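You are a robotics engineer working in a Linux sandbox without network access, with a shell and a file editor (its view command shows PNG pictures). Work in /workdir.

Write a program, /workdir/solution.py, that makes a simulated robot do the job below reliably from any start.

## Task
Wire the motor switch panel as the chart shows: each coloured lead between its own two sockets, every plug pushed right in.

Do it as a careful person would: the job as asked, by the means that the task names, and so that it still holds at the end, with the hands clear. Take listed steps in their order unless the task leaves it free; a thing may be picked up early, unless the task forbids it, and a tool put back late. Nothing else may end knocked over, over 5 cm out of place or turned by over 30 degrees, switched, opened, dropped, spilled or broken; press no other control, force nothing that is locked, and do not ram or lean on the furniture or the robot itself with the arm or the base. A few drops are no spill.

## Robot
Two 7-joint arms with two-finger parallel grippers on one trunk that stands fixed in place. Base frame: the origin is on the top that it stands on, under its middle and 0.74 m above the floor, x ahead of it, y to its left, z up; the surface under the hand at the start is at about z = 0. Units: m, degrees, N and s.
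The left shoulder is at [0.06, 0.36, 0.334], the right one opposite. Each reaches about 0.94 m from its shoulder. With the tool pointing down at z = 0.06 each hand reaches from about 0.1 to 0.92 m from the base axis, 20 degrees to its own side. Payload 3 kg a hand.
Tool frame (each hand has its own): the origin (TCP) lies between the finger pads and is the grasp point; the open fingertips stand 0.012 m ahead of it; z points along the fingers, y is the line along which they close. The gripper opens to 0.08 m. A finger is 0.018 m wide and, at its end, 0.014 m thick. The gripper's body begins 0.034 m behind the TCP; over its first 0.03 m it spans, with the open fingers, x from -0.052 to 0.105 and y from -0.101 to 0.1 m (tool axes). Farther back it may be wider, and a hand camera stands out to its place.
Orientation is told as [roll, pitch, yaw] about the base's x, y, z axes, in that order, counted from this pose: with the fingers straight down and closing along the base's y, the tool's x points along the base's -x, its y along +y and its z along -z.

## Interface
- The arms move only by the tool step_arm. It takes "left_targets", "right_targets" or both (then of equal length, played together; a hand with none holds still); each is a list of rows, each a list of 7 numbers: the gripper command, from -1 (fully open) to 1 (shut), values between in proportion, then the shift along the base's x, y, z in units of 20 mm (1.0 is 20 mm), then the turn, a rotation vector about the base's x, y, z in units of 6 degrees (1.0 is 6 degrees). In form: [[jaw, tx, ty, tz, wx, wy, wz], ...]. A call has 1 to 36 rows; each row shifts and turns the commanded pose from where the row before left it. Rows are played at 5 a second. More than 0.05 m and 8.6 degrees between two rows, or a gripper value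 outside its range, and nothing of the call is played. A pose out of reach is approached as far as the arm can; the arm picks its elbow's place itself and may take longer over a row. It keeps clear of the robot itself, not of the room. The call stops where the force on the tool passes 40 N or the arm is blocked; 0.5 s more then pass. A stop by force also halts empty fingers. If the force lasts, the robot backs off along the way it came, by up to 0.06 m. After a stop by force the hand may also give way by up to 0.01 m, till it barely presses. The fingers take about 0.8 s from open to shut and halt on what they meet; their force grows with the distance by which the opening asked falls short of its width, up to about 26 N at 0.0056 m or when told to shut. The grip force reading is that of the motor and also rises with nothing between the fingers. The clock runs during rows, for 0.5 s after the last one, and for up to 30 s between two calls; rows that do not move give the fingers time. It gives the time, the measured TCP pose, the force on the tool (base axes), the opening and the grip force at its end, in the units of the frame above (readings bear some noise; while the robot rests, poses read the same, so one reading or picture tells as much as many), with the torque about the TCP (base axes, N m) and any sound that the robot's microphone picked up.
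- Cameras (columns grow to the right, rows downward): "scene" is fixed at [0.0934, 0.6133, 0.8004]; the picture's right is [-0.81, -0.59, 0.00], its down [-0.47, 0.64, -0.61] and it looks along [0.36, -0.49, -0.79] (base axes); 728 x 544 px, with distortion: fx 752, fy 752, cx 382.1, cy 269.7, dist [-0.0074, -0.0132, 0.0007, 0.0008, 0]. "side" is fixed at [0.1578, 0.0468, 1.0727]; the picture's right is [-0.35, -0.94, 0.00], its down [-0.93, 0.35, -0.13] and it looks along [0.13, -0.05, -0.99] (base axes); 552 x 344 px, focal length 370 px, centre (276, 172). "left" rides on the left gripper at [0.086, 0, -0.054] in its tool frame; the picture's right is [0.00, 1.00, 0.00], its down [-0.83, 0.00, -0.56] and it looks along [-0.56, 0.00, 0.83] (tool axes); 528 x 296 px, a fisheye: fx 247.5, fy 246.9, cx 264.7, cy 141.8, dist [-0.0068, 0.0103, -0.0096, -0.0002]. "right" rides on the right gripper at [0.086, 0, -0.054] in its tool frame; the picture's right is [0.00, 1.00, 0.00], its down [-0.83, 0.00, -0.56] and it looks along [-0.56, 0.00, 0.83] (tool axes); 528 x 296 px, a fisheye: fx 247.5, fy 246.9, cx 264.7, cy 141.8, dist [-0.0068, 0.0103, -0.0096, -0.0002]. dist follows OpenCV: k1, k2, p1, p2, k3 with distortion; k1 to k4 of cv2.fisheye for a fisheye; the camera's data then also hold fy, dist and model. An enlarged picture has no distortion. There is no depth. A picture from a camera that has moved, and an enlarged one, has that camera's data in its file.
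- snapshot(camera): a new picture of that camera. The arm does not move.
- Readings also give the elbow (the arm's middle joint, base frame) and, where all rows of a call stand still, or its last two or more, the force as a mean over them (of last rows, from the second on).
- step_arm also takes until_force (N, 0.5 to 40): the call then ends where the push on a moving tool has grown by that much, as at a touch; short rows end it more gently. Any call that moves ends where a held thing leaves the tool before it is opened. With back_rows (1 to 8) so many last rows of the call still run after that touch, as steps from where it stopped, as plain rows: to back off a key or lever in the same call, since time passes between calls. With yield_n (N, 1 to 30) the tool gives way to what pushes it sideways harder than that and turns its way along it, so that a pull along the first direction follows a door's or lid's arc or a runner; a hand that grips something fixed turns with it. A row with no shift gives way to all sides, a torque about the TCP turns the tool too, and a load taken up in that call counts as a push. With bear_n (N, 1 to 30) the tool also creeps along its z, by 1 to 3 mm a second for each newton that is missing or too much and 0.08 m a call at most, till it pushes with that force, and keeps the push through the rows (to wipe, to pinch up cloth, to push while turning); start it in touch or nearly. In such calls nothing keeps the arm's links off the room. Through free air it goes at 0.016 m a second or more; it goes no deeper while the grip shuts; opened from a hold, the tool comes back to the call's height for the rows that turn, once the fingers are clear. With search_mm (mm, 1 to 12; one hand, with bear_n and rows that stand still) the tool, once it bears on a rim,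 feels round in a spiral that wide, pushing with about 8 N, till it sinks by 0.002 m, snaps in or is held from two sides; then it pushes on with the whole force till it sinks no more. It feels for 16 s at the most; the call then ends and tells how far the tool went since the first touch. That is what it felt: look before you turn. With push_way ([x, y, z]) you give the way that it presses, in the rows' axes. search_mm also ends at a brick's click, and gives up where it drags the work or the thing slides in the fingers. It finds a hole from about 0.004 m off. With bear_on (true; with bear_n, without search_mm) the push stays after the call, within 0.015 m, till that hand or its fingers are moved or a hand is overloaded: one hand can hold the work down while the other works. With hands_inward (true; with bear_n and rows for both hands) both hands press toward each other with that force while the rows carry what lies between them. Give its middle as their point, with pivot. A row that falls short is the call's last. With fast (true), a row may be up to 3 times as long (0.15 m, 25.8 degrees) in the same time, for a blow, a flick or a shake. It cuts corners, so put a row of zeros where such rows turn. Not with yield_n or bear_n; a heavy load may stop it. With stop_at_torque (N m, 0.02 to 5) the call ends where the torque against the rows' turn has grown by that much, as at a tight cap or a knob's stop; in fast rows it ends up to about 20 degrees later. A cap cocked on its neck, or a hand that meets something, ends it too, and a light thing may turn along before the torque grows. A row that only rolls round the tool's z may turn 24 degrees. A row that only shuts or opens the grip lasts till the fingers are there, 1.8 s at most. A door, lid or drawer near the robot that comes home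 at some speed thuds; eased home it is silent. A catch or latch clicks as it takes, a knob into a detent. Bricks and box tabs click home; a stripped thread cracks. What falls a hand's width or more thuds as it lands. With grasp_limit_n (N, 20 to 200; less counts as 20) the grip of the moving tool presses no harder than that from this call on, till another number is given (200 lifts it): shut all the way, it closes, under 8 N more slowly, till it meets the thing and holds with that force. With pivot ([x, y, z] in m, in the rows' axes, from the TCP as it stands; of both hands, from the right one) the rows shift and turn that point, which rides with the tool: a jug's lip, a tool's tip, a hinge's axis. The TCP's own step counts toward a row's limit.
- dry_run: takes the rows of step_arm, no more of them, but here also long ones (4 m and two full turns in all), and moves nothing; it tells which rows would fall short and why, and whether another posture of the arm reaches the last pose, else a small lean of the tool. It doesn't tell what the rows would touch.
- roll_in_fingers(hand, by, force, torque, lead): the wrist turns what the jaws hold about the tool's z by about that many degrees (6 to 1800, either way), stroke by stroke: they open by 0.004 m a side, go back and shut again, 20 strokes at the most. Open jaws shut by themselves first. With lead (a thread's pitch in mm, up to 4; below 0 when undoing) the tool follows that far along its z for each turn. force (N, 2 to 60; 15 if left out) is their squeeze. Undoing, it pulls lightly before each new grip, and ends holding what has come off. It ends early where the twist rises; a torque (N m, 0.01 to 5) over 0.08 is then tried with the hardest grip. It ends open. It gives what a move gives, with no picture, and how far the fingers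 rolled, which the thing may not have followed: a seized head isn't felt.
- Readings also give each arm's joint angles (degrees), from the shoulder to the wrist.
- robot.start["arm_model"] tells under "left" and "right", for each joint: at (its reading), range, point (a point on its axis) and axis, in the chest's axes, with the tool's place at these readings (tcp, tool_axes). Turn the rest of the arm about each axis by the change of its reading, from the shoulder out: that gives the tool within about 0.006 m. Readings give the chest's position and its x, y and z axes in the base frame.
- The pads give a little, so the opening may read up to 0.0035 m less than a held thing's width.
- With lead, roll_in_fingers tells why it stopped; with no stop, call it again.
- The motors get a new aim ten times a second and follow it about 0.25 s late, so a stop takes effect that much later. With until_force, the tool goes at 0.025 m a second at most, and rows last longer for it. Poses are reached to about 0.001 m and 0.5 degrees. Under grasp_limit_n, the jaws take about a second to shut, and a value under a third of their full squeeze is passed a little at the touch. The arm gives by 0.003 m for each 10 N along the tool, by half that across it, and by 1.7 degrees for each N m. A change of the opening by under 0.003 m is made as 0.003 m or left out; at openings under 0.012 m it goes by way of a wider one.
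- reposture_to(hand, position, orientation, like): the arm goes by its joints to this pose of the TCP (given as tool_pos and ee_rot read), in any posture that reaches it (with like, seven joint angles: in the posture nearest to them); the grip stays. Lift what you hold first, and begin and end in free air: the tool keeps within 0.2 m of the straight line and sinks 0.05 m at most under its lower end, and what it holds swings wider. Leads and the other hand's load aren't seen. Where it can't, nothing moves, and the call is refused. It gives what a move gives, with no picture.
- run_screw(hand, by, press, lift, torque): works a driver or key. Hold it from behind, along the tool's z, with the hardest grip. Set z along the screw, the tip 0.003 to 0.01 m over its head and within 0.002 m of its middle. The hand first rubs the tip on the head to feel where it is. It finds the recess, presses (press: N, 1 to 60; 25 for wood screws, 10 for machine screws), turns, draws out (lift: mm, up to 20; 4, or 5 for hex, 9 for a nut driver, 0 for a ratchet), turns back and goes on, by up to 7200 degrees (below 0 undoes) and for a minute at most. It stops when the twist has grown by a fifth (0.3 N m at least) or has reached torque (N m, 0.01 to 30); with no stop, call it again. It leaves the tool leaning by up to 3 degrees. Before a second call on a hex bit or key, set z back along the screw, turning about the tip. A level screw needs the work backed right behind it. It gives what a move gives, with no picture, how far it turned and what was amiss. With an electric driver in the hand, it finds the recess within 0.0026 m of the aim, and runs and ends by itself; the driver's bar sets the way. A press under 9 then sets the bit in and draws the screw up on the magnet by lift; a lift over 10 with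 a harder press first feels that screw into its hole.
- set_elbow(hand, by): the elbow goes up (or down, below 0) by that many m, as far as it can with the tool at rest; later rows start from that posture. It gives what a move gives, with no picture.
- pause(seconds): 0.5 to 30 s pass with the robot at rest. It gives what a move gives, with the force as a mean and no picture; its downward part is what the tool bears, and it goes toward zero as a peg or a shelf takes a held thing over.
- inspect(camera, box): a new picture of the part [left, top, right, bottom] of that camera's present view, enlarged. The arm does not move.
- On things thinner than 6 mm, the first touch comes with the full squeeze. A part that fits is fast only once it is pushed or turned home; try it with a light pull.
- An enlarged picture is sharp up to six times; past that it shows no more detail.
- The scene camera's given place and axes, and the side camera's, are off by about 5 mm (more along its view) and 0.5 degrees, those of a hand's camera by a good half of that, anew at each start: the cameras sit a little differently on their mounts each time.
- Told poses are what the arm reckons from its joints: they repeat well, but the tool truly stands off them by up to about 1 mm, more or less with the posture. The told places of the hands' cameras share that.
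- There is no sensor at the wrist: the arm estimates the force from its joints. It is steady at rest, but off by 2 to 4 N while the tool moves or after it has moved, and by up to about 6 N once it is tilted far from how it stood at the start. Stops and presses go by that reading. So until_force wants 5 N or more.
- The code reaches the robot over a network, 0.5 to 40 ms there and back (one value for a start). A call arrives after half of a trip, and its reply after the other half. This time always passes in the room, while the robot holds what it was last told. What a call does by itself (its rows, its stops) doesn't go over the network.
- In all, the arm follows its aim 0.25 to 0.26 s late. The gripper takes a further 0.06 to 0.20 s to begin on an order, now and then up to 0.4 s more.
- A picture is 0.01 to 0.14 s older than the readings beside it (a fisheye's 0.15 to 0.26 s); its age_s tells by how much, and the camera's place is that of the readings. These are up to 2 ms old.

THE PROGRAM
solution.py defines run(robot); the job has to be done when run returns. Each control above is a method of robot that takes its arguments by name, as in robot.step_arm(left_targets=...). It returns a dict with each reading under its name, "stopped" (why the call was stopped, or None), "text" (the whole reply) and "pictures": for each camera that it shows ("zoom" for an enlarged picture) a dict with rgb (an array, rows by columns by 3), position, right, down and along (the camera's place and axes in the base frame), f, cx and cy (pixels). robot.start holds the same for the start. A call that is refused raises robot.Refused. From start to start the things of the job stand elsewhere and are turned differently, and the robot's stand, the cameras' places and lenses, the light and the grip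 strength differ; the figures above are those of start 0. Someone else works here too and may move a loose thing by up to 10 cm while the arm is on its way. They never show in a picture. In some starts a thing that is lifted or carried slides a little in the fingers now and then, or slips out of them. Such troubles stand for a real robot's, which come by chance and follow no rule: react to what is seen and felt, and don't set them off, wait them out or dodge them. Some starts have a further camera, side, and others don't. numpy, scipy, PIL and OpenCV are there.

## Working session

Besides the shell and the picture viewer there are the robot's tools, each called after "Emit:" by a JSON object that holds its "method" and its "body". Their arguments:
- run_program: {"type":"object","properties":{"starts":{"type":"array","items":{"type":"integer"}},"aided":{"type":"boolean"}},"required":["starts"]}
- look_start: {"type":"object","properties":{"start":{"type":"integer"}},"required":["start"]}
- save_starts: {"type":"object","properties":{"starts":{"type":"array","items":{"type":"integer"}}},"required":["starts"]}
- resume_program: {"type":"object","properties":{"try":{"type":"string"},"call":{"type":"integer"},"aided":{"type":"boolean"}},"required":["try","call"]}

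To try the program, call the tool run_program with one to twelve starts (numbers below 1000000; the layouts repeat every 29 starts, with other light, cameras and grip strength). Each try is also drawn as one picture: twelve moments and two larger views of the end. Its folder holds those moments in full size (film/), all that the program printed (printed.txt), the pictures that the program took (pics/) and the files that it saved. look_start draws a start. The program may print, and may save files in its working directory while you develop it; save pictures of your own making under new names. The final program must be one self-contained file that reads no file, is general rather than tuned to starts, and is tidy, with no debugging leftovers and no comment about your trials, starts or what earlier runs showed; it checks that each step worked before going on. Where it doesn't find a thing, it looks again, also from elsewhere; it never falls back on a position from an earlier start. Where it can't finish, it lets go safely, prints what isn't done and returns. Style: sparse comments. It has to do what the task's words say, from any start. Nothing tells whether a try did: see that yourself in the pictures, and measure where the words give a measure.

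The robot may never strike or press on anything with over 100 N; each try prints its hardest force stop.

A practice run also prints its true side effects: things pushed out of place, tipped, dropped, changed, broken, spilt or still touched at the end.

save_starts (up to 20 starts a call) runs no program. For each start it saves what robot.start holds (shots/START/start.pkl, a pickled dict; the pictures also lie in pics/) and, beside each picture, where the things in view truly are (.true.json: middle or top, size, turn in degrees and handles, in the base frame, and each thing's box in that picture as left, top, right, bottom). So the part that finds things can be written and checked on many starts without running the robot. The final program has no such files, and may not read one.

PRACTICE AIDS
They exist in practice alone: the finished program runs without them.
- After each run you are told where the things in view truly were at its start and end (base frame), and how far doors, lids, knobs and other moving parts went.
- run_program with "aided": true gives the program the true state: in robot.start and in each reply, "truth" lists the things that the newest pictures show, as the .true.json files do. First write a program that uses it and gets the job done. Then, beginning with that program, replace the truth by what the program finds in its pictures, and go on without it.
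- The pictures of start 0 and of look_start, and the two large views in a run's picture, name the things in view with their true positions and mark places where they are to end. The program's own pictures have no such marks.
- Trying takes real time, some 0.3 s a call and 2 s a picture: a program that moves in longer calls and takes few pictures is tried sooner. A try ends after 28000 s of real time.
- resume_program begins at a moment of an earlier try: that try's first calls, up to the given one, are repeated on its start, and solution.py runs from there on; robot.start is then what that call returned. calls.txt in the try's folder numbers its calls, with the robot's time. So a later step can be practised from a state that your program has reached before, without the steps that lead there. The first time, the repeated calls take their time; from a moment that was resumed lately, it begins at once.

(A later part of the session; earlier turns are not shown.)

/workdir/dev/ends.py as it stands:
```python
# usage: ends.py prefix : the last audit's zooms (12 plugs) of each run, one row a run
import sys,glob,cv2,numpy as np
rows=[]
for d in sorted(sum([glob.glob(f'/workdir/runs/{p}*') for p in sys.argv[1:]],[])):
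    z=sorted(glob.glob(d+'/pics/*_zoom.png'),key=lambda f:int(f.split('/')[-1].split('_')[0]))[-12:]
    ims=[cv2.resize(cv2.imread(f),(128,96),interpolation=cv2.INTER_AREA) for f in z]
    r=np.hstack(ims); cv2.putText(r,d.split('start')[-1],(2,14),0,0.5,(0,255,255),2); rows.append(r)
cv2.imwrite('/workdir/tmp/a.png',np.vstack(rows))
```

Emit:
{"method": "run_program", "body": {"starts": [315808,316976,550406,596693,378587,389763,345830,374739,728893,568443]}}

```text
start 315808: the program ran to its end; ended at 525 s after 379 calls; force stops 0; side effects: none; picture: runs/062_start315808/film.png
truly, at the start (base frame, m): yellow link lead middle [0.221, 0.317, 0.003]; yellow plug middle [0.304, 0.337, 0.006], turned -92.0 degrees; yellow plug middle [0.303, 0.291, 0.006], turned -92.0 degrees; green link lead middle [0.225, 0.214, 0.003]; green plug middle [0.304, 0.249, 0.006], turned -78.0 degrees; green plug middle [0.305, 0.22, 0.006], turned -71.0 degrees; blue link lead middle [0.201, 0.055, 0.003]; blue plug middle [0.315, 0.142, 0.006], turned -101.0 degrees; blue plug middle [0.29, -0.06, 0.006], turned -96.0 degrees; red link lead middle [0.233, -0.155, 0.003]; red plug middle [0.302, -0.105, 0.006], turned -70.0 degrees; red plug middle [0.318, -0.148, 0.006], turned -70.0 degrees; black link lead middle [0.248, -0.233, 0.003]; black plug middle [0.331, -0.214, 0.006], turned -93.0 degrees; black plug middle [0.329, -0.26, 0.006], turned -93.0 degrees; white link lead middle [0.332, 0.486, 0.003]
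truly, at the end (base frame, m): yellow link lead middle [0.291, 0.046, 0.031]; yellow plug middle [0.37, 0.078, 0.05], turned -91.0 degrees; yellow plug middle [0.37, 0.014, 0.05], turned -90.0 degrees; green link lead middle [0.303, -0.148, 0.036]; green plug middle [0.37, -0.202, 0.05], turned -90.0 degrees; green plug middle [0.37, -0.1, 0.05], turned -90.0 degrees; blue link lead middle [0.297, 0.131, 0.021]; blue plug middle [0.37, 0.282, 0.05], turned -90.0 degrees; blue plug middle [0.37, -0.024, 0.05], turned -90.0 degrees; red link lead middle [0.303, 0.267, 0.035]; red plug middle [0.37, 0.218, 0.05], turned -91.0 degrees; red plug middle [0.37, 0.32, 0.05], turned -90.0 degrees; black link lead middle [0.293, -0.112, 0.034]; black plug middle [0.37, -0.062, 0.05], turned -90.0 degrees; black plug middle [0.37, -0.164, 0.05], turned -90.0 degrees; white link lead middle [0.29, 0.148, 0.034]
All six leads are wired and every plug is right in.

start 316976: the program ran to its end; ended at 459 s after 325 calls; force stops 0; side effects: none; picture: runs/062_start316976/film.png
truly, at the start (base frame, m): yellow link lead middle [0.204, 0.156, 0.003]; yellow plug middle [0.286, 0.182, 0.006], turned -88.0 degrees; yellow plug middle [0.288, 0.137, 0.006], turned -88.0 degrees; green link lead middle [0.284, 0.121, 0.003]; green plug middle [0.356, 0.169, 0.006], turned -72.0 degrees; green plug middle [0.37, 0.125, 0.006], turned -72.0 degrees; blue link lead middle [0.246, -0.076, 0.003]; blue plug middle [0.315, 0.056, 0.006], turned -74.0 degrees; blue plug middle [0.375, -0.15, 0.006], turned -74.0 degrees; red link lead middle [0.252, -0.217, 0.003]; red plug middle [0.335, -0.199, 0.006], turned -94.0 degrees; red plug middle [0.332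, -0.245, 0.006], turned -93.0 degrees; black link lead middle [0.263, -0.382, 0.003]; black plug middle [0.336, -0.338, 0.006], turned -75.0 degrees; black plug middle [0.348, -0.383, 0.006], turned -75.0 degrees; white link lead middle [0.246, 0.283, 0.003]
truly, at the end (base frame, m): yellow link lead middle [0.342, -0.055, 0.029]; yellow plug middle [0.42, -0.022, 0.05], turned -90.0 degrees; yellow plug middle [0.42, -0.086, 0.05], turned -90.0 degrees; green link lead middle [0.353, -0.249, 0.037]; green plug middle [0.42, -0.302, 0.05], turned -90.0 degrees; green plug middle [0.42, -0.2, 0.05], turned -90.0 degrees; blue link lead middle [0.347, 0.031, 0.021]; blue plug middle [0.42, 0.182, 0.05], turned -90.0 degrees; blue plug middle [0.42, -0.124, 0.05], turned -90.0 degrees; red link lead middle [0.354, 0.167, 0.037]; red plug middle [0.42, 0.118, 0.05], turned -91.0 degrees; red plug middle [0.42, 0.22, 0.05], turned -90.0 degrees; black link lead middle [0.342, -0.212, 0.036]; black plug middle [0.42, -0.162, 0.05], turned -90.0 degrees; black plug middle [0.42, -0.264, 0.05], turned -90.0 degrees; white link lead middle [0.34, 0.048, 0.036]
All six leads are wired and every plug is right in.

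start 550406: the program ran to its end; ended at 474 s after 325 calls; force stops 0; side effects: none; picture: runs/062_start550406/film.png
truly, at the start (base frame, m): yellow link lead middle [0.295, 0.243, 0.003]; yellow plug middle [0.381, 0.242, 0.006], turned -106.0 degrees; yellow plug middle [0.368, 0.198, 0.006], turned -106.0 degrees; green link lead middle [0.271, 0.123, 0.003]; green plug middle [0.354, 0.142, 0.006], turned -92.0 degrees; green plug middle [0.353, 0.096, 0.006], turned -92.0 degrees; blue link lead middle [0.213, -0.067, 0.003]; blue plug middle [0.312, 0.044, 0.006], turned -88.0 degrees; blue plug middle [0.319, -0.171, 0.006], turned -88.0 degrees; red link lead middle [0.285, -0.216, 0.003]; red plug middle [0.37, -0.211, 0.006], turned -102.0 degrees; red plug middle [0.361, -0.256, 0.006], turned -102.0 degrees; black link lead middle [0.333, -0.425, 0.003]; black plug middle [0.393, -0.363, 0.006], turned -59.0 degrees; black plug middle [0.416, -0.403, 0.006], turned -59.0 degrees; white link lead middle [0.338, 0.365, 0.003]
truly, at the end (base frame, m): yellow link lead middle [0.34, -0.054, 0.034]; yellow plug middle [0.42, -0.022, 0.05], turned -90.0 degrees; yellow plug middle [0.42, -0.086, 0.05], turned -90.0 degrees; green link lead middle [0.352, -0.25, 0.035]; green plug middle [0.42, -0.302, 0.05], turned -90.0 degrees; green plug middle [0.42, -0.2, 0.05], turned -89.0 degrees; blue link lead middle [0.341, 0.031, 0.028]; blue plug middle [0.42, 0.182, 0.05], turned -90.0 degrees; blue plug middle [0.42, -0.124, 0.05], turned -90.0 degrees; red link lead middle [0.353, 0.167, 0.038]; red plug middle [0.42, 0.118, 0.05], turned -90.0 degrees; red plug middle [0.42, 0.22, 0.05], turned -90.0 degrees; black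 link lead middle [0.342, -0.212, 0.035]; black plug middle [0.42, -0.162, 0.05], turned -90.0 degrees; black plug middle [0.42, -0.264, 0.05], turned -89.0 degrees; white link lead middle [0.34, 0.047, 0.035]
All six leads are wired and every plug is right in.

start 596693: the program ran to its end; ended at 481 s after 342 calls; force stops 1, the hardest at 40 N; side effects: none; picture: runs/062_start596693/film.png
truly, at the start (base frame, m): yellow link lead middle [0.259, 0.233, 0.003]; yellow plug middle [0.345, 0.236, 0.006], turned -103.0 degrees; yellow plug middle [0.335, 0.192, 0.006], turned -103.0 degrees; green link lead middle [0.197, -0.012, 0.005]; green plug middle [0.275, 0.02, 0.006], turned -82.0 degrees; green plug middle [0.284, -0.026, 0.006], turned -85.0 degrees; blue link lead middle [0.247, 0.021, 0.004]; blue plug middle [0.381, 0.088, 0.006], turned -110.0 degrees; blue plug middle [0.307, -0.113, 0.006], turned -109.0 degrees; red link lead middle [0.287, -0.187, 0.003]; red plug middle [0.371, -0.168, 0.006], turned -93.0 degrees; red plug middle [0.368, -0.214, 0.006], turned -93.0 degrees; black link lead middle [0.23, -0.366, 0.003]; black plug middle [0.291, -0.305, 0.006], turned -61.0 degrees; black plug middle [0.313, -0.346, 0.006], turned -61.0 degrees; white link lead middle [0.309, 0.34, 0.003]
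truly, at the end (base frame, m): yellow link lead middle [0.341, -0.054, 0.033]; yellow plug middle [0.42, -0.022, 0.05], turned -90.0 degrees; yellow plug middle [0.42, -0.086, 0.05], turned -90.0 degrees; green link lead middle [0.353, -0.249, 0.036]; green plug middle [0.42, -0.302, 0.05], turned -90.0 degrees; green plug middle [0.42, -0.2, 0.05], turned -90.0 degrees; blue link lead middle [0.342, 0.029, 0.028]; blue plug middle [0.42, 0.182, 0.05], turned -90.0 degrees; blue plug middle [0.42, -0.124, 0.05], turned -90.0 degrees; red link lead middle [0.353, 0.167, 0.038]; red plug middle [0.42, 0.118, 0.05], turned -91.0 degrees; red plug middle [0.42, 0.22, 0.05], turned -90.0 degrees; black link lead middle [0.342, -0.213, 0.036]; black plug middle [0.42, -0.162, 0.05], turned -90.0 degrees; black plug middle [0.42, -0.264, 0.05], turned -90.0 degrees; white link lead middle [0.34, 0.048, 0.035]
Trying again: the black lead is not between the pads
All six leads are wired and every plug is right in.

start 378587: the program ran to its end; ended at 525 s after 374 calls; force stops 0; side effects: none; picture: runs/062_start378587/film.png
truly, at the start (base frame, m): yellow link lead middle [0.272, 0.184, 0.003]; yellow plug middle [0.344, 0.231, 0.006], turned -72.0 degrees; yellow plug middle [0.358, 0.187, 0.006], turned -72.0 degrees; green link lead middle [0.246, 0.101, 0.003]; green plug middle [0.325, 0.134, 0.006], turned -83.0 degrees; green plug middle [0.331, 0.088, 0.006], turned -83.0 degrees; blue link lead middle [0.268, -0.047, 0.003]; blue plug middle [0.381, 0.049, 0.006], turned -96.0 degrees; blue plug middle [0.358, -0.164, 0.006], turned -96.0 degrees; red link lead middle [0.283, -0.231, 0.003]; red plug middle [0.367, -0.216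, 0.006], turned -96.0 degrees; red plug middle [0.363, -0.262, 0.006], turned -96.0 degrees; black link lead middle [0.286, -0.315, 0.003]; black plug middle [0.368, -0.341, 0.006], turned -123.0 degrees; black plug middle [0.343, -0.38, 0.006], turned -123.0 degrees; white link lead middle [0.329, 0.311, 0.003]
truly, at the end (base frame, m): yellow link lead middle [0.341, -0.055, 0.033]; yellow plug middle [0.42, -0.022, 0.05], turned -90.0 degrees; yellow plug middle [0.42, -0.086, 0.05], turned -90.0 degrees; green link lead middle [0.352, -0.25, 0.036]; green plug middle [0.42, -0.302, 0.05], turned -91.0 degrees; green plug middle [0.42, -0.2, 0.05], turned -89.0 degrees; blue link lead middle [0.342, 0.028, 0.026]; blue plug middle [0.42, 0.182, 0.05], turned -90.0 degrees; blue plug middle [0.42, -0.124, 0.05], turned -90.0 degrees; red link lead middle [0.353, 0.167, 0.038]; red plug middle [0.42, 0.118, 0.05], turned -91.0 degrees; red plug middle [0.42, 0.22, 0.05], turned -90.0 degrees; black link lead middle [0.342, -0.212, 0.034]; black plug middle [0.42, -0.162, 0.05], turned -90.0 degrees; black plug middle [0.42, -0.264, 0.05], turned -89.0 degrees; white link lead middle [0.339, 0.047, 0.036]
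Trying again: the blue plug is held too near its pin
All six leads are wired and every plug is right in.

start 389763: the program ran to its end; ended at 474 s after 325 calls; force stops 0; side effects: none; picture: runs/062_start389763/film.png
truly, at the start (base frame, m): yellow link lead middle [0.265, 0.147, 0.003]; yellow plug middle [0.345, 0.177, 0.006], turned -85.0 degrees; yellow plug middle [0.349, 0.131, 0.006], turned -85.0 degrees; green link lead middle [0.296, 0.052, 0.003]; green plug middle [0.372, 0.09, 0.006], turned -77.0 degrees; green plug middle [0.382, 0.045, 0.006], turned -77.0 degrees; blue link lead middle [0.231, -0.109, 0.003]; blue plug middle [0.301, 0.022, 0.006], turned -75.0 degrees; blue plug middle [0.358, -0.186, 0.006], turned -75.0 degrees; red link lead middle [0.24, -0.268, 0.003]; red plug middle [0.317, -0.232, 0.006], turned -81.0 degrees; red plug middle [0.325, -0.278, 0.006], turned -81.0 degrees; black link lead middle [0.281, -0.338, 0.003]; black plug middle [0.365, -0.319, 0.006], turned -93.0 degrees; black plug middle [0.363, -0.365, 0.006], turned -93.0 degrees; white link lead middle [0.327, 0.324, 0.003]
truly, at the end (base frame, m): yellow link lead middle [0.34, -0.105, 0.034]; yellow plug middle [0.42, -0.072, 0.05], turned -90.0 degrees; yellow plug middle [0.42, -0.136, 0.05], turned -90.0 degrees; green link lead middle [0.353, -0.299, 0.033]; green plug middle [0.42, -0.352, 0.05], turned -90.0 degrees; green plug middle [0.42, -0.25, 0.05], turned -89.0 degrees; blue link lead middle [0.342, -0.02, 0.028]; blue plug middle [0.42, 0.132, 0.05], turned -90.0 degrees; blue plug middle [0.42, -0.174, 0.05], turned -90.0 degrees; red link lead middle [0.353, 0.118, 0.037]; red plug middle [0.42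, 0.068, 0.05], turned -91.0 degrees; red plug middle [0.42, 0.17, 0.05], turned -90.0 degrees; black link lead middle [0.342, -0.262, 0.035]; black plug middle [0.42, -0.212, 0.05], turned -90.0 degrees; black plug middle [0.42, -0.314, 0.05], turned -90.0 degrees; white link lead middle [0.34, -0.002, 0.034]
All six leads are wired and every plug is right in.

start 345830: the program ran to its end; ended at 468 s after 328 calls; force stops 0; side effects: none; picture: runs/062_start345830/film.png
truly, at the start (base frame, m): yellow link lead middle [0.222, 0.203, 0.003]; yellow plug middle [0.304, 0.227, 0.006], turned -89.0 degrees; yellow plug middle [0.305, 0.181, 0.006], turned -89.0 degrees; green link lead middle [0.202, 0.053, 0.003]; green plug middle [0.283, 0.08, 0.006], turned -86.0 degrees; green plug middle [0.286, 0.034, 0.006], turned -86.0 degrees; blue link lead middle [0.272, -0.044, 0.003]; blue plug middle [0.386, 0.051, 0.006], turned -97.0 degrees; blue plug middle [0.361, -0.163, 0.006], turned -97.0 degrees; red link lead middle [0.249, -0.244, 0.003]; red plug middle [0.326, -0.207, 0.006], turned -81.0 degrees; red plug middle [0.334, -0.253, 0.006], turned -81.0 degrees; black link lead middle [0.265, -0.343, 0.003]; black plug middle [0.343, -0.309, 0.006], turned -82.0 degrees; black plug middle [0.35, -0.355, 0.006], turned -82.0 degrees; white link lead middle [0.245, 0.341, 0.003]
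truly, at the end (base frame, m): yellow link lead middle [0.34, -0.054, 0.034]; yellow plug middle [0.42, -0.022, 0.05], turned -90.0 degrees; yellow plug middle [0.42, -0.086, 0.05], turned -90.0 degrees; green link lead middle [0.352, -0.25, 0.036]; green plug middle [0.42, -0.302, 0.05], turned -91.0 degrees; green plug middle [0.42, -0.2, 0.05], turned -89.0 degrees; blue link lead middle [0.341, 0.029, 0.028]; blue plug middle [0.42, 0.182, 0.05], turned -90.0 degrees; blue plug middle [0.42, -0.124, 0.05], turned -90.0 degrees; red link lead middle [0.353, 0.168, 0.038]; red plug middle [0.42, 0.118, 0.05], turned -91.0 degrees; red plug middle [0.42, 0.22, 0.05], turned -90.0 degrees; black link lead middle [0.343, -0.212, 0.034]; black plug middle [0.42, -0.162, 0.05], turned -90.0 degrees; black plug middle [0.42, -0.264, 0.05], turned -90.0 degrees; white link lead middle [0.34, 0.048, 0.036]
All six leads are wired and every plug is right in.

start 374739: the program ran to its end; ended at 695 s after 461 calls; force stops 0; side effects: none; picture: runs/062_start374739/film.png
truly, at the start (base frame, m): yellow link lead middle [0.217, 0.243, 0.003]; yellow plug middle [0.302, 0.249, 0.006], turned -101.0 degrees; yellow plug middle [0.293, 0.204, 0.006], turned -101.0 degrees; green link lead middle [0.161, 0.089, 0.003]; green plug middle [0.229, 0.141, 0.006], turned -68.0 degrees; green plug middle [0.247, 0.099, 0.006], turned -68.0 degrees; blue link lead middle [0.181, -0.048, 0.003]; blue plug middle [0.295, 0.047, 0.006], turned -96.0 degrees; blue plug middle [0.271, -0.166, 0.006], turned -96.0 degrees; red link lead middle [0.223, -0.245, 0.003]; red plug middle [0.303, -0.213, 0.006], turned -84.0 degrees; red plug middle [0.308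, -0.258, 0.006], turned -83.0 degrees; black link lead middle [0.225, -0.326, 0.003]; black plug middle [0.31, -0.314, 0.006], turned -98.0 degrees; black plug middle [0.304, -0.36, 0.006], turned -98.0 degrees; white link lead middle [0.245, 0.338, 0.003]
truly, at the end (base frame, m): yellow link lead middle [0.29, -0.054, 0.034]; yellow plug middle [0.37, -0.022, 0.05], turned -90.0 degrees; yellow plug middle [0.37, -0.086, 0.05], turned -90.0 degrees; green link lead middle [0.304, -0.249, 0.031]; green plug middle [0.37, -0.302, 0.05], turned -90.0 degrees; green plug middle [0.37, -0.2, 0.05], turned -89.0 degrees; blue link lead middle [0.292, 0.03, 0.028]; blue plug middle [0.37, 0.182, 0.05], turned -90.0 degrees; blue plug middle [0.37, -0.124, 0.05], turned -90.0 degrees; red link lead middle [0.303, 0.167, 0.038]; red plug middle [0.37, 0.118, 0.05], turned -91.0 degrees; red plug middle [0.37, 0.22, 0.05], turned -90.0 degrees; black link lead middle [0.293, -0.212, 0.033]; black plug middle [0.37, -0.162, 0.05], turned -90.0 degrees; black plug middle [0.37, -0.264, 0.05], turned -90.0 degrees; white link lead middle [0.29, 0.048, 0.035]
Trying again: the green lead is not between the pads
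Trying again: the green lead is not between the pads
All six leads are wired and every plug is right in.

start 728893: the program ran to its end; ended at 513 s after 347 calls; force stops 0; side effects: none; picture: runs/062_start728893/film.png
truly, at the start (base frame, m): yellow link lead middle [0.27, 0.311, 0.003]; yellow plug middle [0.352, 0.336, 0.006], turned -89.0 degrees; yellow plug middle [0.354, 0.29, 0.006], turned -89.0 degrees; green link lead middle [0.287, 0.239, 0.003]; green plug middle [0.373, 0.241, 0.006], turned -104.0 degrees; green plug middle [0.362, 0.196, 0.006], turned -104.0 degrees; blue link lead middle [0.212, 0.048, 0.004]; blue plug middle [0.325, 0.144, 0.006], turned -95.0 degrees; blue plug middle [0.305, -0.07, 0.006], turned -98.0 degrees; red link lead middle [0.237, -0.042, 0.003]; red plug middle [0.29, 0.025, 0.006], turned -53.0 degrees; red plug middle [0.316, -0.012, 0.006], turned -53.0 degrees; black link lead middle [0.28, -0.2, 0.003]; black plug middle [0.366, -0.204, 0.006], turned -108.0 degrees; black plug middle [0.351, -0.248, 0.006], turned -108.0 degrees; white link lead middle [0.393, 0.477, 0.003]
truly, at the end (base frame, m): yellow link lead middle [0.341, 0.046, 0.031]; yellow plug middle [0.42, 0.078, 0.05], turned -90.0 degrees; yellow plug middle [0.42, 0.014, 0.05], turned -90.0 degrees; green link lead middle [0.352, -0.149, 0.038]; green plug middle [0.42, -0.202, 0.05], turned -90.0 degrees; green plug middle [0.42, -0.1, 0.05], turned -90.0 degrees; blue link lead middle [0.347, 0.13, 0.02]; blue plug middle [0.42, 0.282, 0.05], turned -90.0 degrees; blue plug middle [0.42, -0.024, 0.05], turned -90.0 degrees; red link lead middle [0.354, 0.267, 0.033]; red plug middle [0.42, 0.218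, 0.05], turned -90.0 degrees; red plug middle [0.42, 0.32, 0.05], turned -90.0 degrees; black link lead middle [0.342, -0.112, 0.036]; black plug middle [0.42, -0.062, 0.05], turned -90.0 degrees; black plug middle [0.42, -0.164, 0.05], turned -90.0 degrees; white link lead middle [0.34, 0.148, 0.034]
All six leads are wired and every plug is right in.

start 568443: the program ran to its end; ended at 525 s after 357 calls; force stops 0; side effects: none; picture: runs/062_start568443/film.png
truly, at the start (base frame, m): yellow link lead middle [0.263, 0.288, 0.003]; yellow plug middle [0.348, 0.297, 0.006], turned -99.0 degrees; yellow plug middle [0.341, 0.252, 0.006], turned -99.0 degrees; green link lead middle [0.302, 0.179, 0.003]; green plug middle [0.382, 0.207, 0.006], turned -86.0 degrees; green plug middle [0.386, 0.161, 0.006], turned -86.0 degrees; blue link lead middle [0.237, -0.005, 0.003]; blue plug middle [0.337, 0.105, 0.006], turned -89.0 degrees; blue plug middle [0.342, -0.11, 0.006], turned -89.0 degrees; red link lead middle [0.29, -0.177, 0.003]; red plug middle [0.37, -0.147, 0.006], turned -85.0 degrees; red plug middle [0.374, -0.193, 0.006], turned -85.0 degrees; black link lead middle [0.235, -0.255, 0.003]; black plug middle [0.32, -0.265, 0.006], turned -112.0 degrees; black plug middle [0.303, -0.308, 0.006], turned -112.0 degrees; white link lead middle [0.272, 0.394, 0.003]
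truly, at the end (base frame, m): yellow link lead middle [0.341, -0.005, 0.033]; yellow plug middle [0.42, 0.028, 0.05], turned -90.0 degrees; yellow plug middle [0.42, -0.036, 0.05], turned -90.0 degrees; green link lead middle [0.352, -0.2, 0.036]; green plug middle [0.42, -0.252, 0.05], turned -90.0 degrees; green plug middle [0.42, -0.15, 0.05], turned -89.0 degrees; blue link lead middle [0.342, 0.08, 0.028]; blue plug middle [0.42, 0.232, 0.05], turned -90.0 degrees; blue plug middle [0.42, -0.074, 0.05], turned -90.0 degrees; red link lead middle [0.352, 0.218, 0.037]; red plug middle [0.42, 0.168, 0.05], turned -91.0 degrees; red plug middle [0.42, 0.27, 0.05], turned -90.0 degrees; black link lead middle [0.342, -0.162, 0.035]; black plug middle [0.42, -0.112, 0.05], turned -90.0 degrees; black plug middle [0.42, -0.214, 0.05], turned -90.0 degrees; white link lead middle [0.339, 0.098, 0.037]
Trying again: the fingers met something beside the yellow lead
All six leads are wired and every plug is right in.
```

```bash
cd /workdir && python3 dev/ends.py 062 && cp tmp/a.png tmp/ends_062.png && cat runs/062_start596693/printed.txt && grep -n -i "stop" runs/062_start596693/calls.txt | head -20
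```

```text
Trying again: the black lead is not between the pads
All six leads are wired and every plug is right in.
```

Emit:
{"method": "run_program", "body": {"starts": [41557,687026,789139,316010,277494,501972,124375,631280,573320]}}

```text
start 41557: the program ran to its end; ended at 501 s after 343 calls; force stops 0; side effects: none; picture: runs/063_start41557/film.png
truly, at the start (base frame, m): yellow link lead middle [0.267, 0.234, 0.003]; yellow plug middle [0.35, 0.254, 0.006], turned -92.0 degrees; yellow plug middle [0.348, 0.208, 0.006], turned -92.0 degrees; green link lead middle [0.247, 0.145, 0.003]; green plug middle [0.332, 0.151, 0.006], turned -102.0 degrees; green plug middle [0.323, 0.106, 0.006], turned -101.0 degrees; blue link lead middle [0.26, -0.023, 0.003]; blue plug middle [0.379, 0.068, 0.006], turned -99.0 degrees; blue plug middle [0.345, -0.145, 0.006], turned -99.0 degrees; red link lead middle [0.246, -0.251, 0.003]; red plug middle [0.32, -0.208, 0.006], turned -75.0 degrees; red plug middle [0.332, -0.252, 0.006], turned -75.0 degrees; black link lead middle [0.299, -0.327, 0.003]; black plug middle [0.385, -0.325, 0.006], turned -103.0 degrees; black plug middle [0.374, -0.369, 0.006], turned -103.0 degrees; white link lead middle [0.304, 0.38, 0.003]
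truly, at the end (base frame, m): yellow link lead middle [0.341, -0.054, 0.031]; yellow plug middle [0.42, -0.022, 0.05], turned -90.0 degrees; yellow plug middle [0.42, -0.086, 0.05], turned -90.0 degrees; green link lead middle [0.352, -0.25, 0.035]; green plug middle [0.42, -0.302, 0.05], turned -90.0 degrees; green plug middle [0.42, -0.2, 0.05], turned -89.0 degrees; blue link lead middle [0.347, 0.031, 0.021]; blue plug middle [0.42, 0.182, 0.05], turned -90.0 degrees; blue plug middle [0.42, -0.124, 0.05], turned -90.0 degrees; red link lead middle [0.353, 0.167, 0.037]; red plug middle [0.42, 0.118, 0.05], turned -91.0 degrees; red plug middle [0.42, 0.22, 0.05], turned -90.0 degrees; black link lead middle [0.342, -0.212, 0.035]; black plug middle [0.42, -0.162, 0.05], turned -90.0 degrees; black plug middle [0.42, -0.264, 0.05], turned -90.0 degrees; white link lead middle [0.34, 0.048, 0.035]
Trying again: the fingers met something beside the yellow lead
All six leads are wired and every plug is right in.

start 687026: the program ran to its end; ended at 875 s after 596 calls; force stops 6, the hardest at 62 N; side effects: none; picture: runs/063_start687026/film.png
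truly, at the start (base frame, m): yellow link lead middle [0.249, 0.244, 0.003]; yellow plug middle [0.334, 0.249, 0.006], turned -102.0 degrees; yellow plug middle [0.324, 0.204, 0.006], turned -102.0 degrees; green link lead middle [0.249, 0.019, 0.006]; green plug middle [0.335, 0.007, 0.006], turned -110.0 degrees; green plug middle [0.318, -0.025, 0.006], turned -105.0 degrees; blue link lead middle [0.27, -0.051, 0.003]; blue plug middle [0.366, 0.063, 0.006], turned -86.0 degrees; blue plug middle [0.379, -0.152, 0.006], turned -86.0 degrees; red link lead middle [0.287, -0.251, 0.003]; red plug middle [0.361, -0.208, 0.006], turned -76.0 degrees; red plug middle [0.372, -0.253, 0.006], turned -76.0 degrees; black link lead middle [0.224, -0.34, 0.003]; black plug middle [0.304, -0.308, 0.006], turned -83.0 degrees; black plug middle [0.309, -0.353, 0.006], turned -83.0 degrees; white link lead middle [0.375, 0.331, 0.003]
truly, at the end (base frame, m): yellow link lead middle [0.401, -0.044, 0.088]; yellow plug middle [0.42, -0.022, 0.05], turned -90.0 degrees; yellow plug middle [0.42, -0.086, 0.05], turned -90.0 degrees; green link lead middle [0.353, -0.249, 0.036]; green plug middle [0.42, -0.302, 0.05], turned -90.0 degrees; green plug middle [0.42, -0.2, 0.05], turned -89.0 degrees; blue link lead middle [0.343, 0.027, 0.026]; blue plug middle [0.42, 0.182, 0.05], turned -90.0 degrees; blue plug middle [0.42, -0.124, 0.05], turned -90.0 degrees; red link lead middle [0.353, 0.167, 0.037]; red plug middle [0.42, 0.118, 0.05], turned -91.0 degrees; red plug middle [0.42, 0.22, 0.05], turned -90.0 degrees; black link lead middle [0.342, -0.212, 0.034]; black plug middle [0.42, -0.162, 0.05], turned -90.0 degrees; black plug middle [0.42, -0.264, 0.05],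 turned -89.0 degrees; white link lead middle [0.346, 0.037, 0.03]
Trying again: the fingers met something beside the white lead
Trying again: the fingers met something beside the white lead
Trying again: the white lead is not between the pads
Trying again: there is no room for the hand at the white lead
Trying again: there is no room for the hand at the white lead
Trying again: there is no room for the hand at the white lead
Trying again: the white lead is not between the pads
Trying again: a motion was stopped: stopped in row 3 (right hand): the force on the tool passed its limit at 46 N (the readings are from after the stop); the commanded pose is now the measured one
All six leads are wired and every plug is right in.

start 789139: the program ran to its end; ended at 499 s after 342 calls; force stops 0; side effects: none; picture: runs/063_start789139/film.png
truly, at the start (base frame, m): yellow link lead middle [0.202, 0.213, 0.003]; yellow plug middle [0.286, 0.233, 0.006], turned -92.0 degrees; yellow plug middle [0.284, 0.187, 0.006], turned -92.0 degrees; green link lead middle [0.278, 0.021, 0.003]; green plug middle [0.363, 0.014, 0.006], turned -110.0 degrees; green plug middle [0.348, -0.029, 0.006], turned -110.0 degrees; blue link lead middle [0.223, -0.045, 0.003]; blue plug middle [0.328, 0.061, 0.006], turned -91.0 degrees; blue plug middle [0.324, -0.154, 0.006], turned -91.0 degrees; red link lead middle [0.227, -0.254, 0.003]; red plug middle [0.302, -0.213, 0.006], turned -77.0 degrees; red plug middle [0.313, -0.257, 0.006], turned -76.0 degrees; black link lead middle [0.255, -0.337, 0.003]; black plug middle [0.34, -0.328, 0.006], turned -99.0 degrees; black plug middle [0.332, -0.373, 0.006], turned -99.0 degrees; white link lead middle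 [0.374, 0.381, 0.003]
truly, at the end (base frame, m): yellow link lead middle [0.34, -0.054, 0.034]; yellow plug middle [0.42, -0.022, 0.05], turned -90.0 degrees; yellow plug middle [0.42, -0.086, 0.05], turned -90.0 degrees; green link lead middle [0.352, -0.25, 0.036]; green plug middle [0.42, -0.302, 0.05], turned -91.0 degrees; green plug middle [0.42, -0.2, 0.05], turned -90.0 degrees; blue link lead middle [0.342, 0.028, 0.027]; blue plug middle [0.42, 0.182, 0.05], turned -90.0 degrees; blue plug middle [0.42, -0.124, 0.05], turned -90.0 degrees; red link lead middle [0.353, 0.166, 0.038]; red plug middle [0.42, 0.118, 0.05], turned -91.0 degrees; red plug middle [0.42, 0.22, 0.05], turned -90.0 degrees; black link lead middle [0.342, -0.212, 0.035]; black plug middle [0.42, -0.162, 0.05], turned -90.0 degrees; black plug middle [0.42, -0.264, 0.05], turned -90.0 degrees; white link lead middle [0.342, 0.048, 0.031]
All six leads are wired and every plug is right in.

start 316010: the program ran to its end; ended at 510 s after 348 calls; force stops 0; side effects: none; picture: runs/063_start316010/film.png
truly, at the start (base frame, m): yellow link lead middle [0.24, 0.339, 0.003]; yellow plug middle [0.31, 0.388, 0.006], turned -70.0 degrees; yellow plug middle [0.326, 0.345, 0.006], turned -72.0 degrees; green link lead middle [0.217, 0.286, 0.005]; green plug middle [0.295, 0.262, 0.006], turned -120.0 degrees; green plug middle [0.29, 0.246, 0.006], turned -105.0 degrees; blue link lead middle [0.261, 0.133, 0.003]; blue plug middle [0.375, 0.249, 0.006], turned -93.0 degrees; blue plug middle [0.365, 0.034, 0.006], turned -93.0 degrees; red link lead middle [0.223, -0.033, 0.003]; red plug middle [0.296, 0.012, 0.006], turned -74.0 degrees;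 red plug middle [0.309, -0.032, 0.006], turned -74.0 degrees; black link lead middle [0.313, -0.247, 0.003]; black plug middle [0.383, -0.198, 0.006], turned -70.0 degrees; black plug middle [0.399, -0.241, 0.006], turned -70.0 degrees; white link lead middle [0.346, 0.532, 0.003]
truly, at the end (base frame, m): yellow link lead middle [0.34, 0.096, 0.034]; yellow plug middle [0.42, 0.128, 0.05], turned -90.0 degrees; yellow plug middle [0.42, 0.064, 0.05], turned -90.0 degrees; green link lead middle [0.353, -0.099, 0.036]; green plug middle [0.42, -0.152, 0.05], turned -90.0 degrees; green plug middle [0.42, -0.05, 0.05], turned -90.0 degrees; blue link lead middle [0.337, 0.172, 0.027]; blue plug middle [0.42, 0.332, 0.05], turned -90.0 degrees; blue plug middle [0.42, 0.026, 0.05], turned -90.0 degrees; red link lead middle [0.353, 0.318, 0.036]; red plug middle [0.42, 0.268, 0.05], turned -90.0 degrees; red plug middle [0.42, 0.37, 0.05], turned -90.0 degrees; black link lead middle [0.342, -0.062, 0.035]; black plug middle [0.42, -0.012, 0.05], turned -90.0 degrees; black plug middle [0.42, -0.114, 0.05], turned -90.0 degrees; white link lead middle [0.34, 0.198, 0.036]
All six leads are wired and every plug is right in.

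start 277494: the program ran to its end; ended at 462 s after 323 calls; force stops 0; side effects: none; picture: runs/063_start277494/film.png
truly, at the start (base frame, m): yellow link lead middle [0.25, 0.217, 0.003]; yellow plug middle [0.333, 0.237, 0.006], turned -92.0 degrees; yellow plug middle [0.332, 0.191, 0.006], turned -92.0 degrees; green link lead middle [0.266, 0.119, 0.003]; green plug middle [0.347, 0.147, 0.006], turned -86.0 degrees; green plug middle [0.35, 0.102, 0.006], turned -86.0 degrees; blue link lead middle [0.243, -0.021, 0.003]; blue plug middle [0.365, 0.064, 0.006], turned -101.0 degrees; blue plug middle [0.322, -0.147, 0.006], turned -101.0 degrees; red link lead middle [0.306, -0.224, 0.003]; red plug middle [0.388, -0.202, 0.006], turned -91.0 degrees; red plug middle [0.388, -0.248, 0.006], turned -91.0 degrees; black link lead middle [0.228, -0.316, 0.003]; black plug middle [0.305, -0.278, 0.006], turned -79.0 degrees; black plug middle [0.313, -0.324, 0.006], turned -79.0 degrees; white link lead middle [0.251, 0.3, 0.003]
truly, at the end (base frame, m): yellow link lead middle [0.34, -0.053, 0.034]; yellow plug middle [0.42, -0.022, 0.05], turned -90.0 degrees; yellow plug middle [0.42, -0.086, 0.05], turned -90.0 degrees; green link lead middle [0.352, -0.25, 0.037]; green plug middle [0.42, -0.302, 0.05], turned -90.0 degrees; green plug middle [0.42, -0.2, 0.05], turned -90.0 degrees; blue link lead middle [0.341, 0.029, 0.028]; blue plug middle [0.42, 0.182, 0.05], turned -90.0 degrees; blue plug middle [0.42, -0.124, 0.05], turned -90.0 degrees; red link lead middle [0.353, 0.167, 0.038]; red plug middle [0.42, 0.118, 0.05], turned -91.0 degrees; red plug middle [0.42, 0.22, 0.05], turned -90.0 degrees; black link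 lead middle [0.342, -0.212, 0.037]; black plug middle [0.42, -0.162, 0.05], turned -90.0 degrees; black plug middle [0.42, -0.264, 0.05], turned -90.0 degrees; white link lead middle [0.34, 0.048, 0.036]
All six leads are wired and every plug is right in.

start 501972: the program ran to its end; ended at 465 s after 328 calls; force stops 0; side effects: none; picture: runs/063_start501972/film.png
truly, at the start (base frame, m): yellow link lead middle [0.279, 0.202, 0.003]; yellow plug middle [0.354, 0.243, 0.006], turned -77.0 degrees; yellow plug middle [0.365, 0.198, 0.006], turned -77.0 degrees; green link lead middle [0.276, 0.123, 0.003]; green plug middle [0.355, 0.156, 0.006], turned -83.0 degrees; green plug middle [0.361, 0.11, 0.006], turned -83.0 degrees; blue link lead middle [0.26, -0.019, 0.003]; blue plug middle [0.376, 0.073, 0.006], turned -98.0 degrees; blue plug middle [0.346, -0.14, 0.006], turned -98.0 degrees; red link lead middle [0.259, -0.2, 0.003]; red plug middle [0.344, -0.2, 0.006], turned -105.0 degrees; red plug middle [0.332, -0.244, 0.006], turned -105.0 degrees; black link lead middle [0.243, -0.292, 0.003]; black plug middle [0.326, -0.314, 0.006], turned -120.0 degrees; black plug middle [0.303, -0.354, 0.006], turned -120.0 degrees; white link lead middle [0.31, 0.3, 0.003]
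truly, at the end (base frame, m): yellow link lead middle [0.34, -0.054, 0.034]; yellow plug middle [0.42, -0.022, 0.05], turned -90.0 degrees; yellow plug middle [0.42, -0.086, 0.05], turned -90.0 degrees; green link lead middle [0.352, -0.249, 0.036]; green plug middle [0.42, -0.302, 0.05], turned -91.0 degrees; green plug middle [0.42, -0.2, 0.05], turned -89.0 degrees; blue link lead middle [0.341, 0.03, 0.028]; blue plug middle [0.42, 0.182, 0.05], turned -90.0 degrees; blue plug middle [0.42, -0.124, 0.05], turned -90.0 degrees; red link lead middle [0.353, 0.167, 0.038]; red plug middle [0.42, 0.118, 0.05], turned -91.0 degrees; red plug middle [0.42, 0.22, 0.05], turned -90.0 degrees; black link lead middle [0.342, -0.212, 0.036]; black plug middle [0.42, -0.162, 0.05], turned -90.0 degrees; black plug middle [0.42, -0.264, 0.05], turned -90.0 degrees; white link lead middle [0.34, 0.048, 0.034]
All six leads are wired and every plug is right in.

start 124375: the program ran to its end; ended at 466 s after 324 calls; force stops 1, the hardest at 40 N; side effects: none; picture: runs/063_start124375/film.png
truly, at the start (base frame, m): yellow link lead middle [0.242, 0.206, 0.003]; yellow plug middle [0.324, 0.233, 0.006], turned -87.0 degrees; yellow plug middle [0.326, 0.187, 0.006], turned -87.0 degrees; green link lead middle [0.253, 0.098, 0.003]; green plug middle [0.328, 0.138, 0.006], turned -77.0 degrees; green plug middle [0.338, 0.093, 0.006], turned -77.0 degrees; blue link lead middle [0.238, -0.037, 0.003]; blue plug middle [0.364, 0.042, 0.006], turned -104.0 degrees; blue plug middle [0.311, -0.166, 0.006], turned -104.0 degrees; red link lead middle [0.277, -0.247, 0.003]; red plug middle [0.353, -0.208, 0.006], turned -78.0 degrees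; red plug middle [0.362, -0.253, 0.006], turned -78.0 degrees; black link lead middle [0.263, -0.348, 0.003]; black plug middle [0.348, -0.34, 0.006], turned -100.0 degrees; black plug middle [0.34, -0.385, 0.006], turned -100.0 degrees; white link lead middle [0.279, 0.361, 0.003]
truly, at the end (base frame, m): yellow link lead middle [0.34, -0.054, 0.035]; yellow plug middle [0.42, -0.022, 0.05], turned -90.0 degrees; yellow plug middle [0.42, -0.086, 0.05], turned -90.0 degrees; green link lead middle [0.352, -0.249, 0.036]; green plug middle [0.42, -0.302, 0.05], turned -90.0 degrees; green plug middle [0.42, -0.2, 0.05], turned -90.0 degrees; blue link lead middle [0.341, 0.029, 0.032]; blue plug middle [0.42, 0.182, 0.05], turned -90.0 degrees; blue plug middle [0.42, -0.124, 0.05], turned -90.0 degrees; red link lead middle [0.352, 0.167, 0.04]; red plug middle [0.42, 0.118, 0.05], turned -91.0 degrees; red plug middle [0.42, 0.22, 0.05], turned -90.0 degrees; black link lead middle [0.342, -0.212, 0.036]; black plug middle [0.42, -0.162, 0.05], turned -90.0 degrees; black plug middle [0.42, -0.264, 0.05], turned -90.0 degrees; white link lead middle [0.341, 0.048, 0.031]
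All six leads are wired and every plug is right in.

start 631280: the program ran to its end; ended at 464 s after 341 calls; force stops 0; side effects: none; picture: runs/063_start631280/film.png
truly, at the start (base frame, m): yellow link lead middle [0.203, 0.155, 0.003]; yellow plug middle [0.284, 0.181, 0.006], turned -87.0 degrees; yellow plug middle [0.286, 0.138, 0.006], turned -85.0 degrees; green link lead middle [0.288, 0.104, 0.003]; green plug middle [0.365, 0.141, 0.006], turned -79.0 degrees; green plug middle [0.373, 0.096, 0.006], turned -80.0 degrees; blue link lead middle [0.227, -0.053, 0.003]; blue plug middle [0.303, 0.075, 0.006], turned -77.0 degrees; blue plug middle [0.351, -0.134, 0.006], turned -77.0 degrees; red link lead middle [0.284, -0.24, 0.005]; red plug middle [0.356, -0.191, 0.006], turned -68.0 degrees; red plug middle [0.366, -0.23, 0.006], turned -68.0 degrees; black link lead middle [0.29, -0.296, 0.004]; black plug middle [0.368, -0.329, 0.006], turned -125.0 degrees; black plug middle [0.348, -0.356, 0.006], turned -120.0 degrees; white link lead middle [0.347, 0.326, 0.003]
truly, at the end (base frame, m): yellow link lead middle [0.342, -0.056, 0.031]; yellow plug middle [0.42, -0.022, 0.05], turned -90.0 degrees; yellow plug middle [0.42, -0.086, 0.05], turned -90.0 degrees; green link lead middle [0.351, -0.249, 0.038]; green plug middle [0.42, -0.302, 0.05], turned -90.0 degrees; green plug middle [0.42, -0.2, 0.05], turned -89.0 degrees; blue link lead middle [0.342, 0.03, 0.028]; blue plug middle [0.42, 0.182, 0.05], turned -90.0 degrees; blue plug middle [0.42, -0.124, 0.05], turned -90.0 degrees; red link lead middle [0.353, 0.167, 0.037]; red plug middle [0.42, 0.118, 0.05], turned -90.0 degrees; red plug middle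 [0.42, 0.22, 0.05], turned -90.0 degrees; black link lead middle [0.341, -0.213, 0.039]; black plug middle [0.42, -0.264, 0.05], turned 90.0 degrees; black plug middle [0.42, -0.162, 0.05], turned 90.0 degrees; white link lead middle [0.34, 0.048, 0.035]
All six leads are wired and every plug is right in.

start 573320: the program ran to its end; ended at 509 s after 340 calls; force stops 0; side effects: none; picture: runs/063_start573320/film.png
truly, at the start (base frame, m): yellow link lead middle [0.242, 0.23, 0.003]; yellow plug middle [0.327, 0.243, 0.006], turned -97.0 degrees; yellow plug middle [0.321, 0.198, 0.006], turned -97.0 degrees; green link lead middle [0.23, 0.105, 0.003]; green plug middle [0.304, 0.149, 0.006], turned -74.0 degrees; green plug middle [0.316, 0.105, 0.006], turned -74.0 degrees; blue link lead middle [0.234, -0.009, 0.003]; blue plug middle [0.376, 0.035, 0.006], turned -119.0 degrees; blue plug middle [0.271, -0.152, 0.006], turned -119.0 degrees; red link lead middle [0.308, -0.166, 0.003]; red plug middle [0.38, -0.115, 0.006], turned -85.0 degrees; red plug middle [0.384, -0.161, 0.006], turned -85.0 degrees; black link lead middle [0.269, -0.367, 0.003]; black plug middle [0.343, -0.323, 0.006], turned -75.0 degrees; black plug middle [0.355, -0.367, 0.006], turned -75.0 degrees; white link lead middle [0.387, 0.422, 0.003]
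truly, at the end (base frame, m): yellow link lead middle [0.341, -0.054, 0.033]; yellow plug middle [0.42, -0.022, 0.05], turned -90.0 degrees; yellow plug middle [0.42, -0.086, 0.05], turned -90.0 degrees; green link lead middle [0.353, -0.249, 0.036]; green plug middle [0.42, -0.302, 0.05], turned -90.0 degrees; green plug middle [0.42, -0.2, 0.05], turned -90.0 degrees; blue link lead middle [0.344, 0.026, 0.027]; blue plug middle [0.42, 0.182, 0.05], turned -90.0 degrees; blue plug middle [0.42, -0.124, 0.05], turned -90.0 degrees; red link lead middle [0.359, 0.153, 0.032]; red plug middle [0.42, 0.118, 0.05], turned -90.0 degrees; red plug middle [0.42, 0.22, 0.05], turned -90.0 degrees; black link lead middle [0.342, -0.212, 0.035]; black plug middle [0.42, -0.162, 0.05], turned -90.0 degrees; black plug middle [0.42, -0.264, 0.05], turned -90.0 degrees; white link lead middle [0.34, 0.048, 0.034]
All six leads are wired and every plug is right in.
```

```bash
cd /workdir && python3 dev/ends.py 063 && cp tmp/a.png tmp/ends_063.png && ls runs/063_start687026 | head; ls runs/063_start687026/film; head -5 runs/063_start687026/calls.txt | cut -c1-300
```

```text
calls.txt
film
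film.png
pics
printed.txt
solution.py
00_0s.png
01_41s.png
02_81s.png
03_102s.png
04_145s.png
05_209s.png
06_296s.png
07_410s.png
08_574s.png
09_672s.png
10_786s.png
11_875s.png
1 2.3 s step_arm
2 2.4 s snapshot
3 3.0 s snapshot
4 5.0 s step_arm
5 5.0 s snapshot
```

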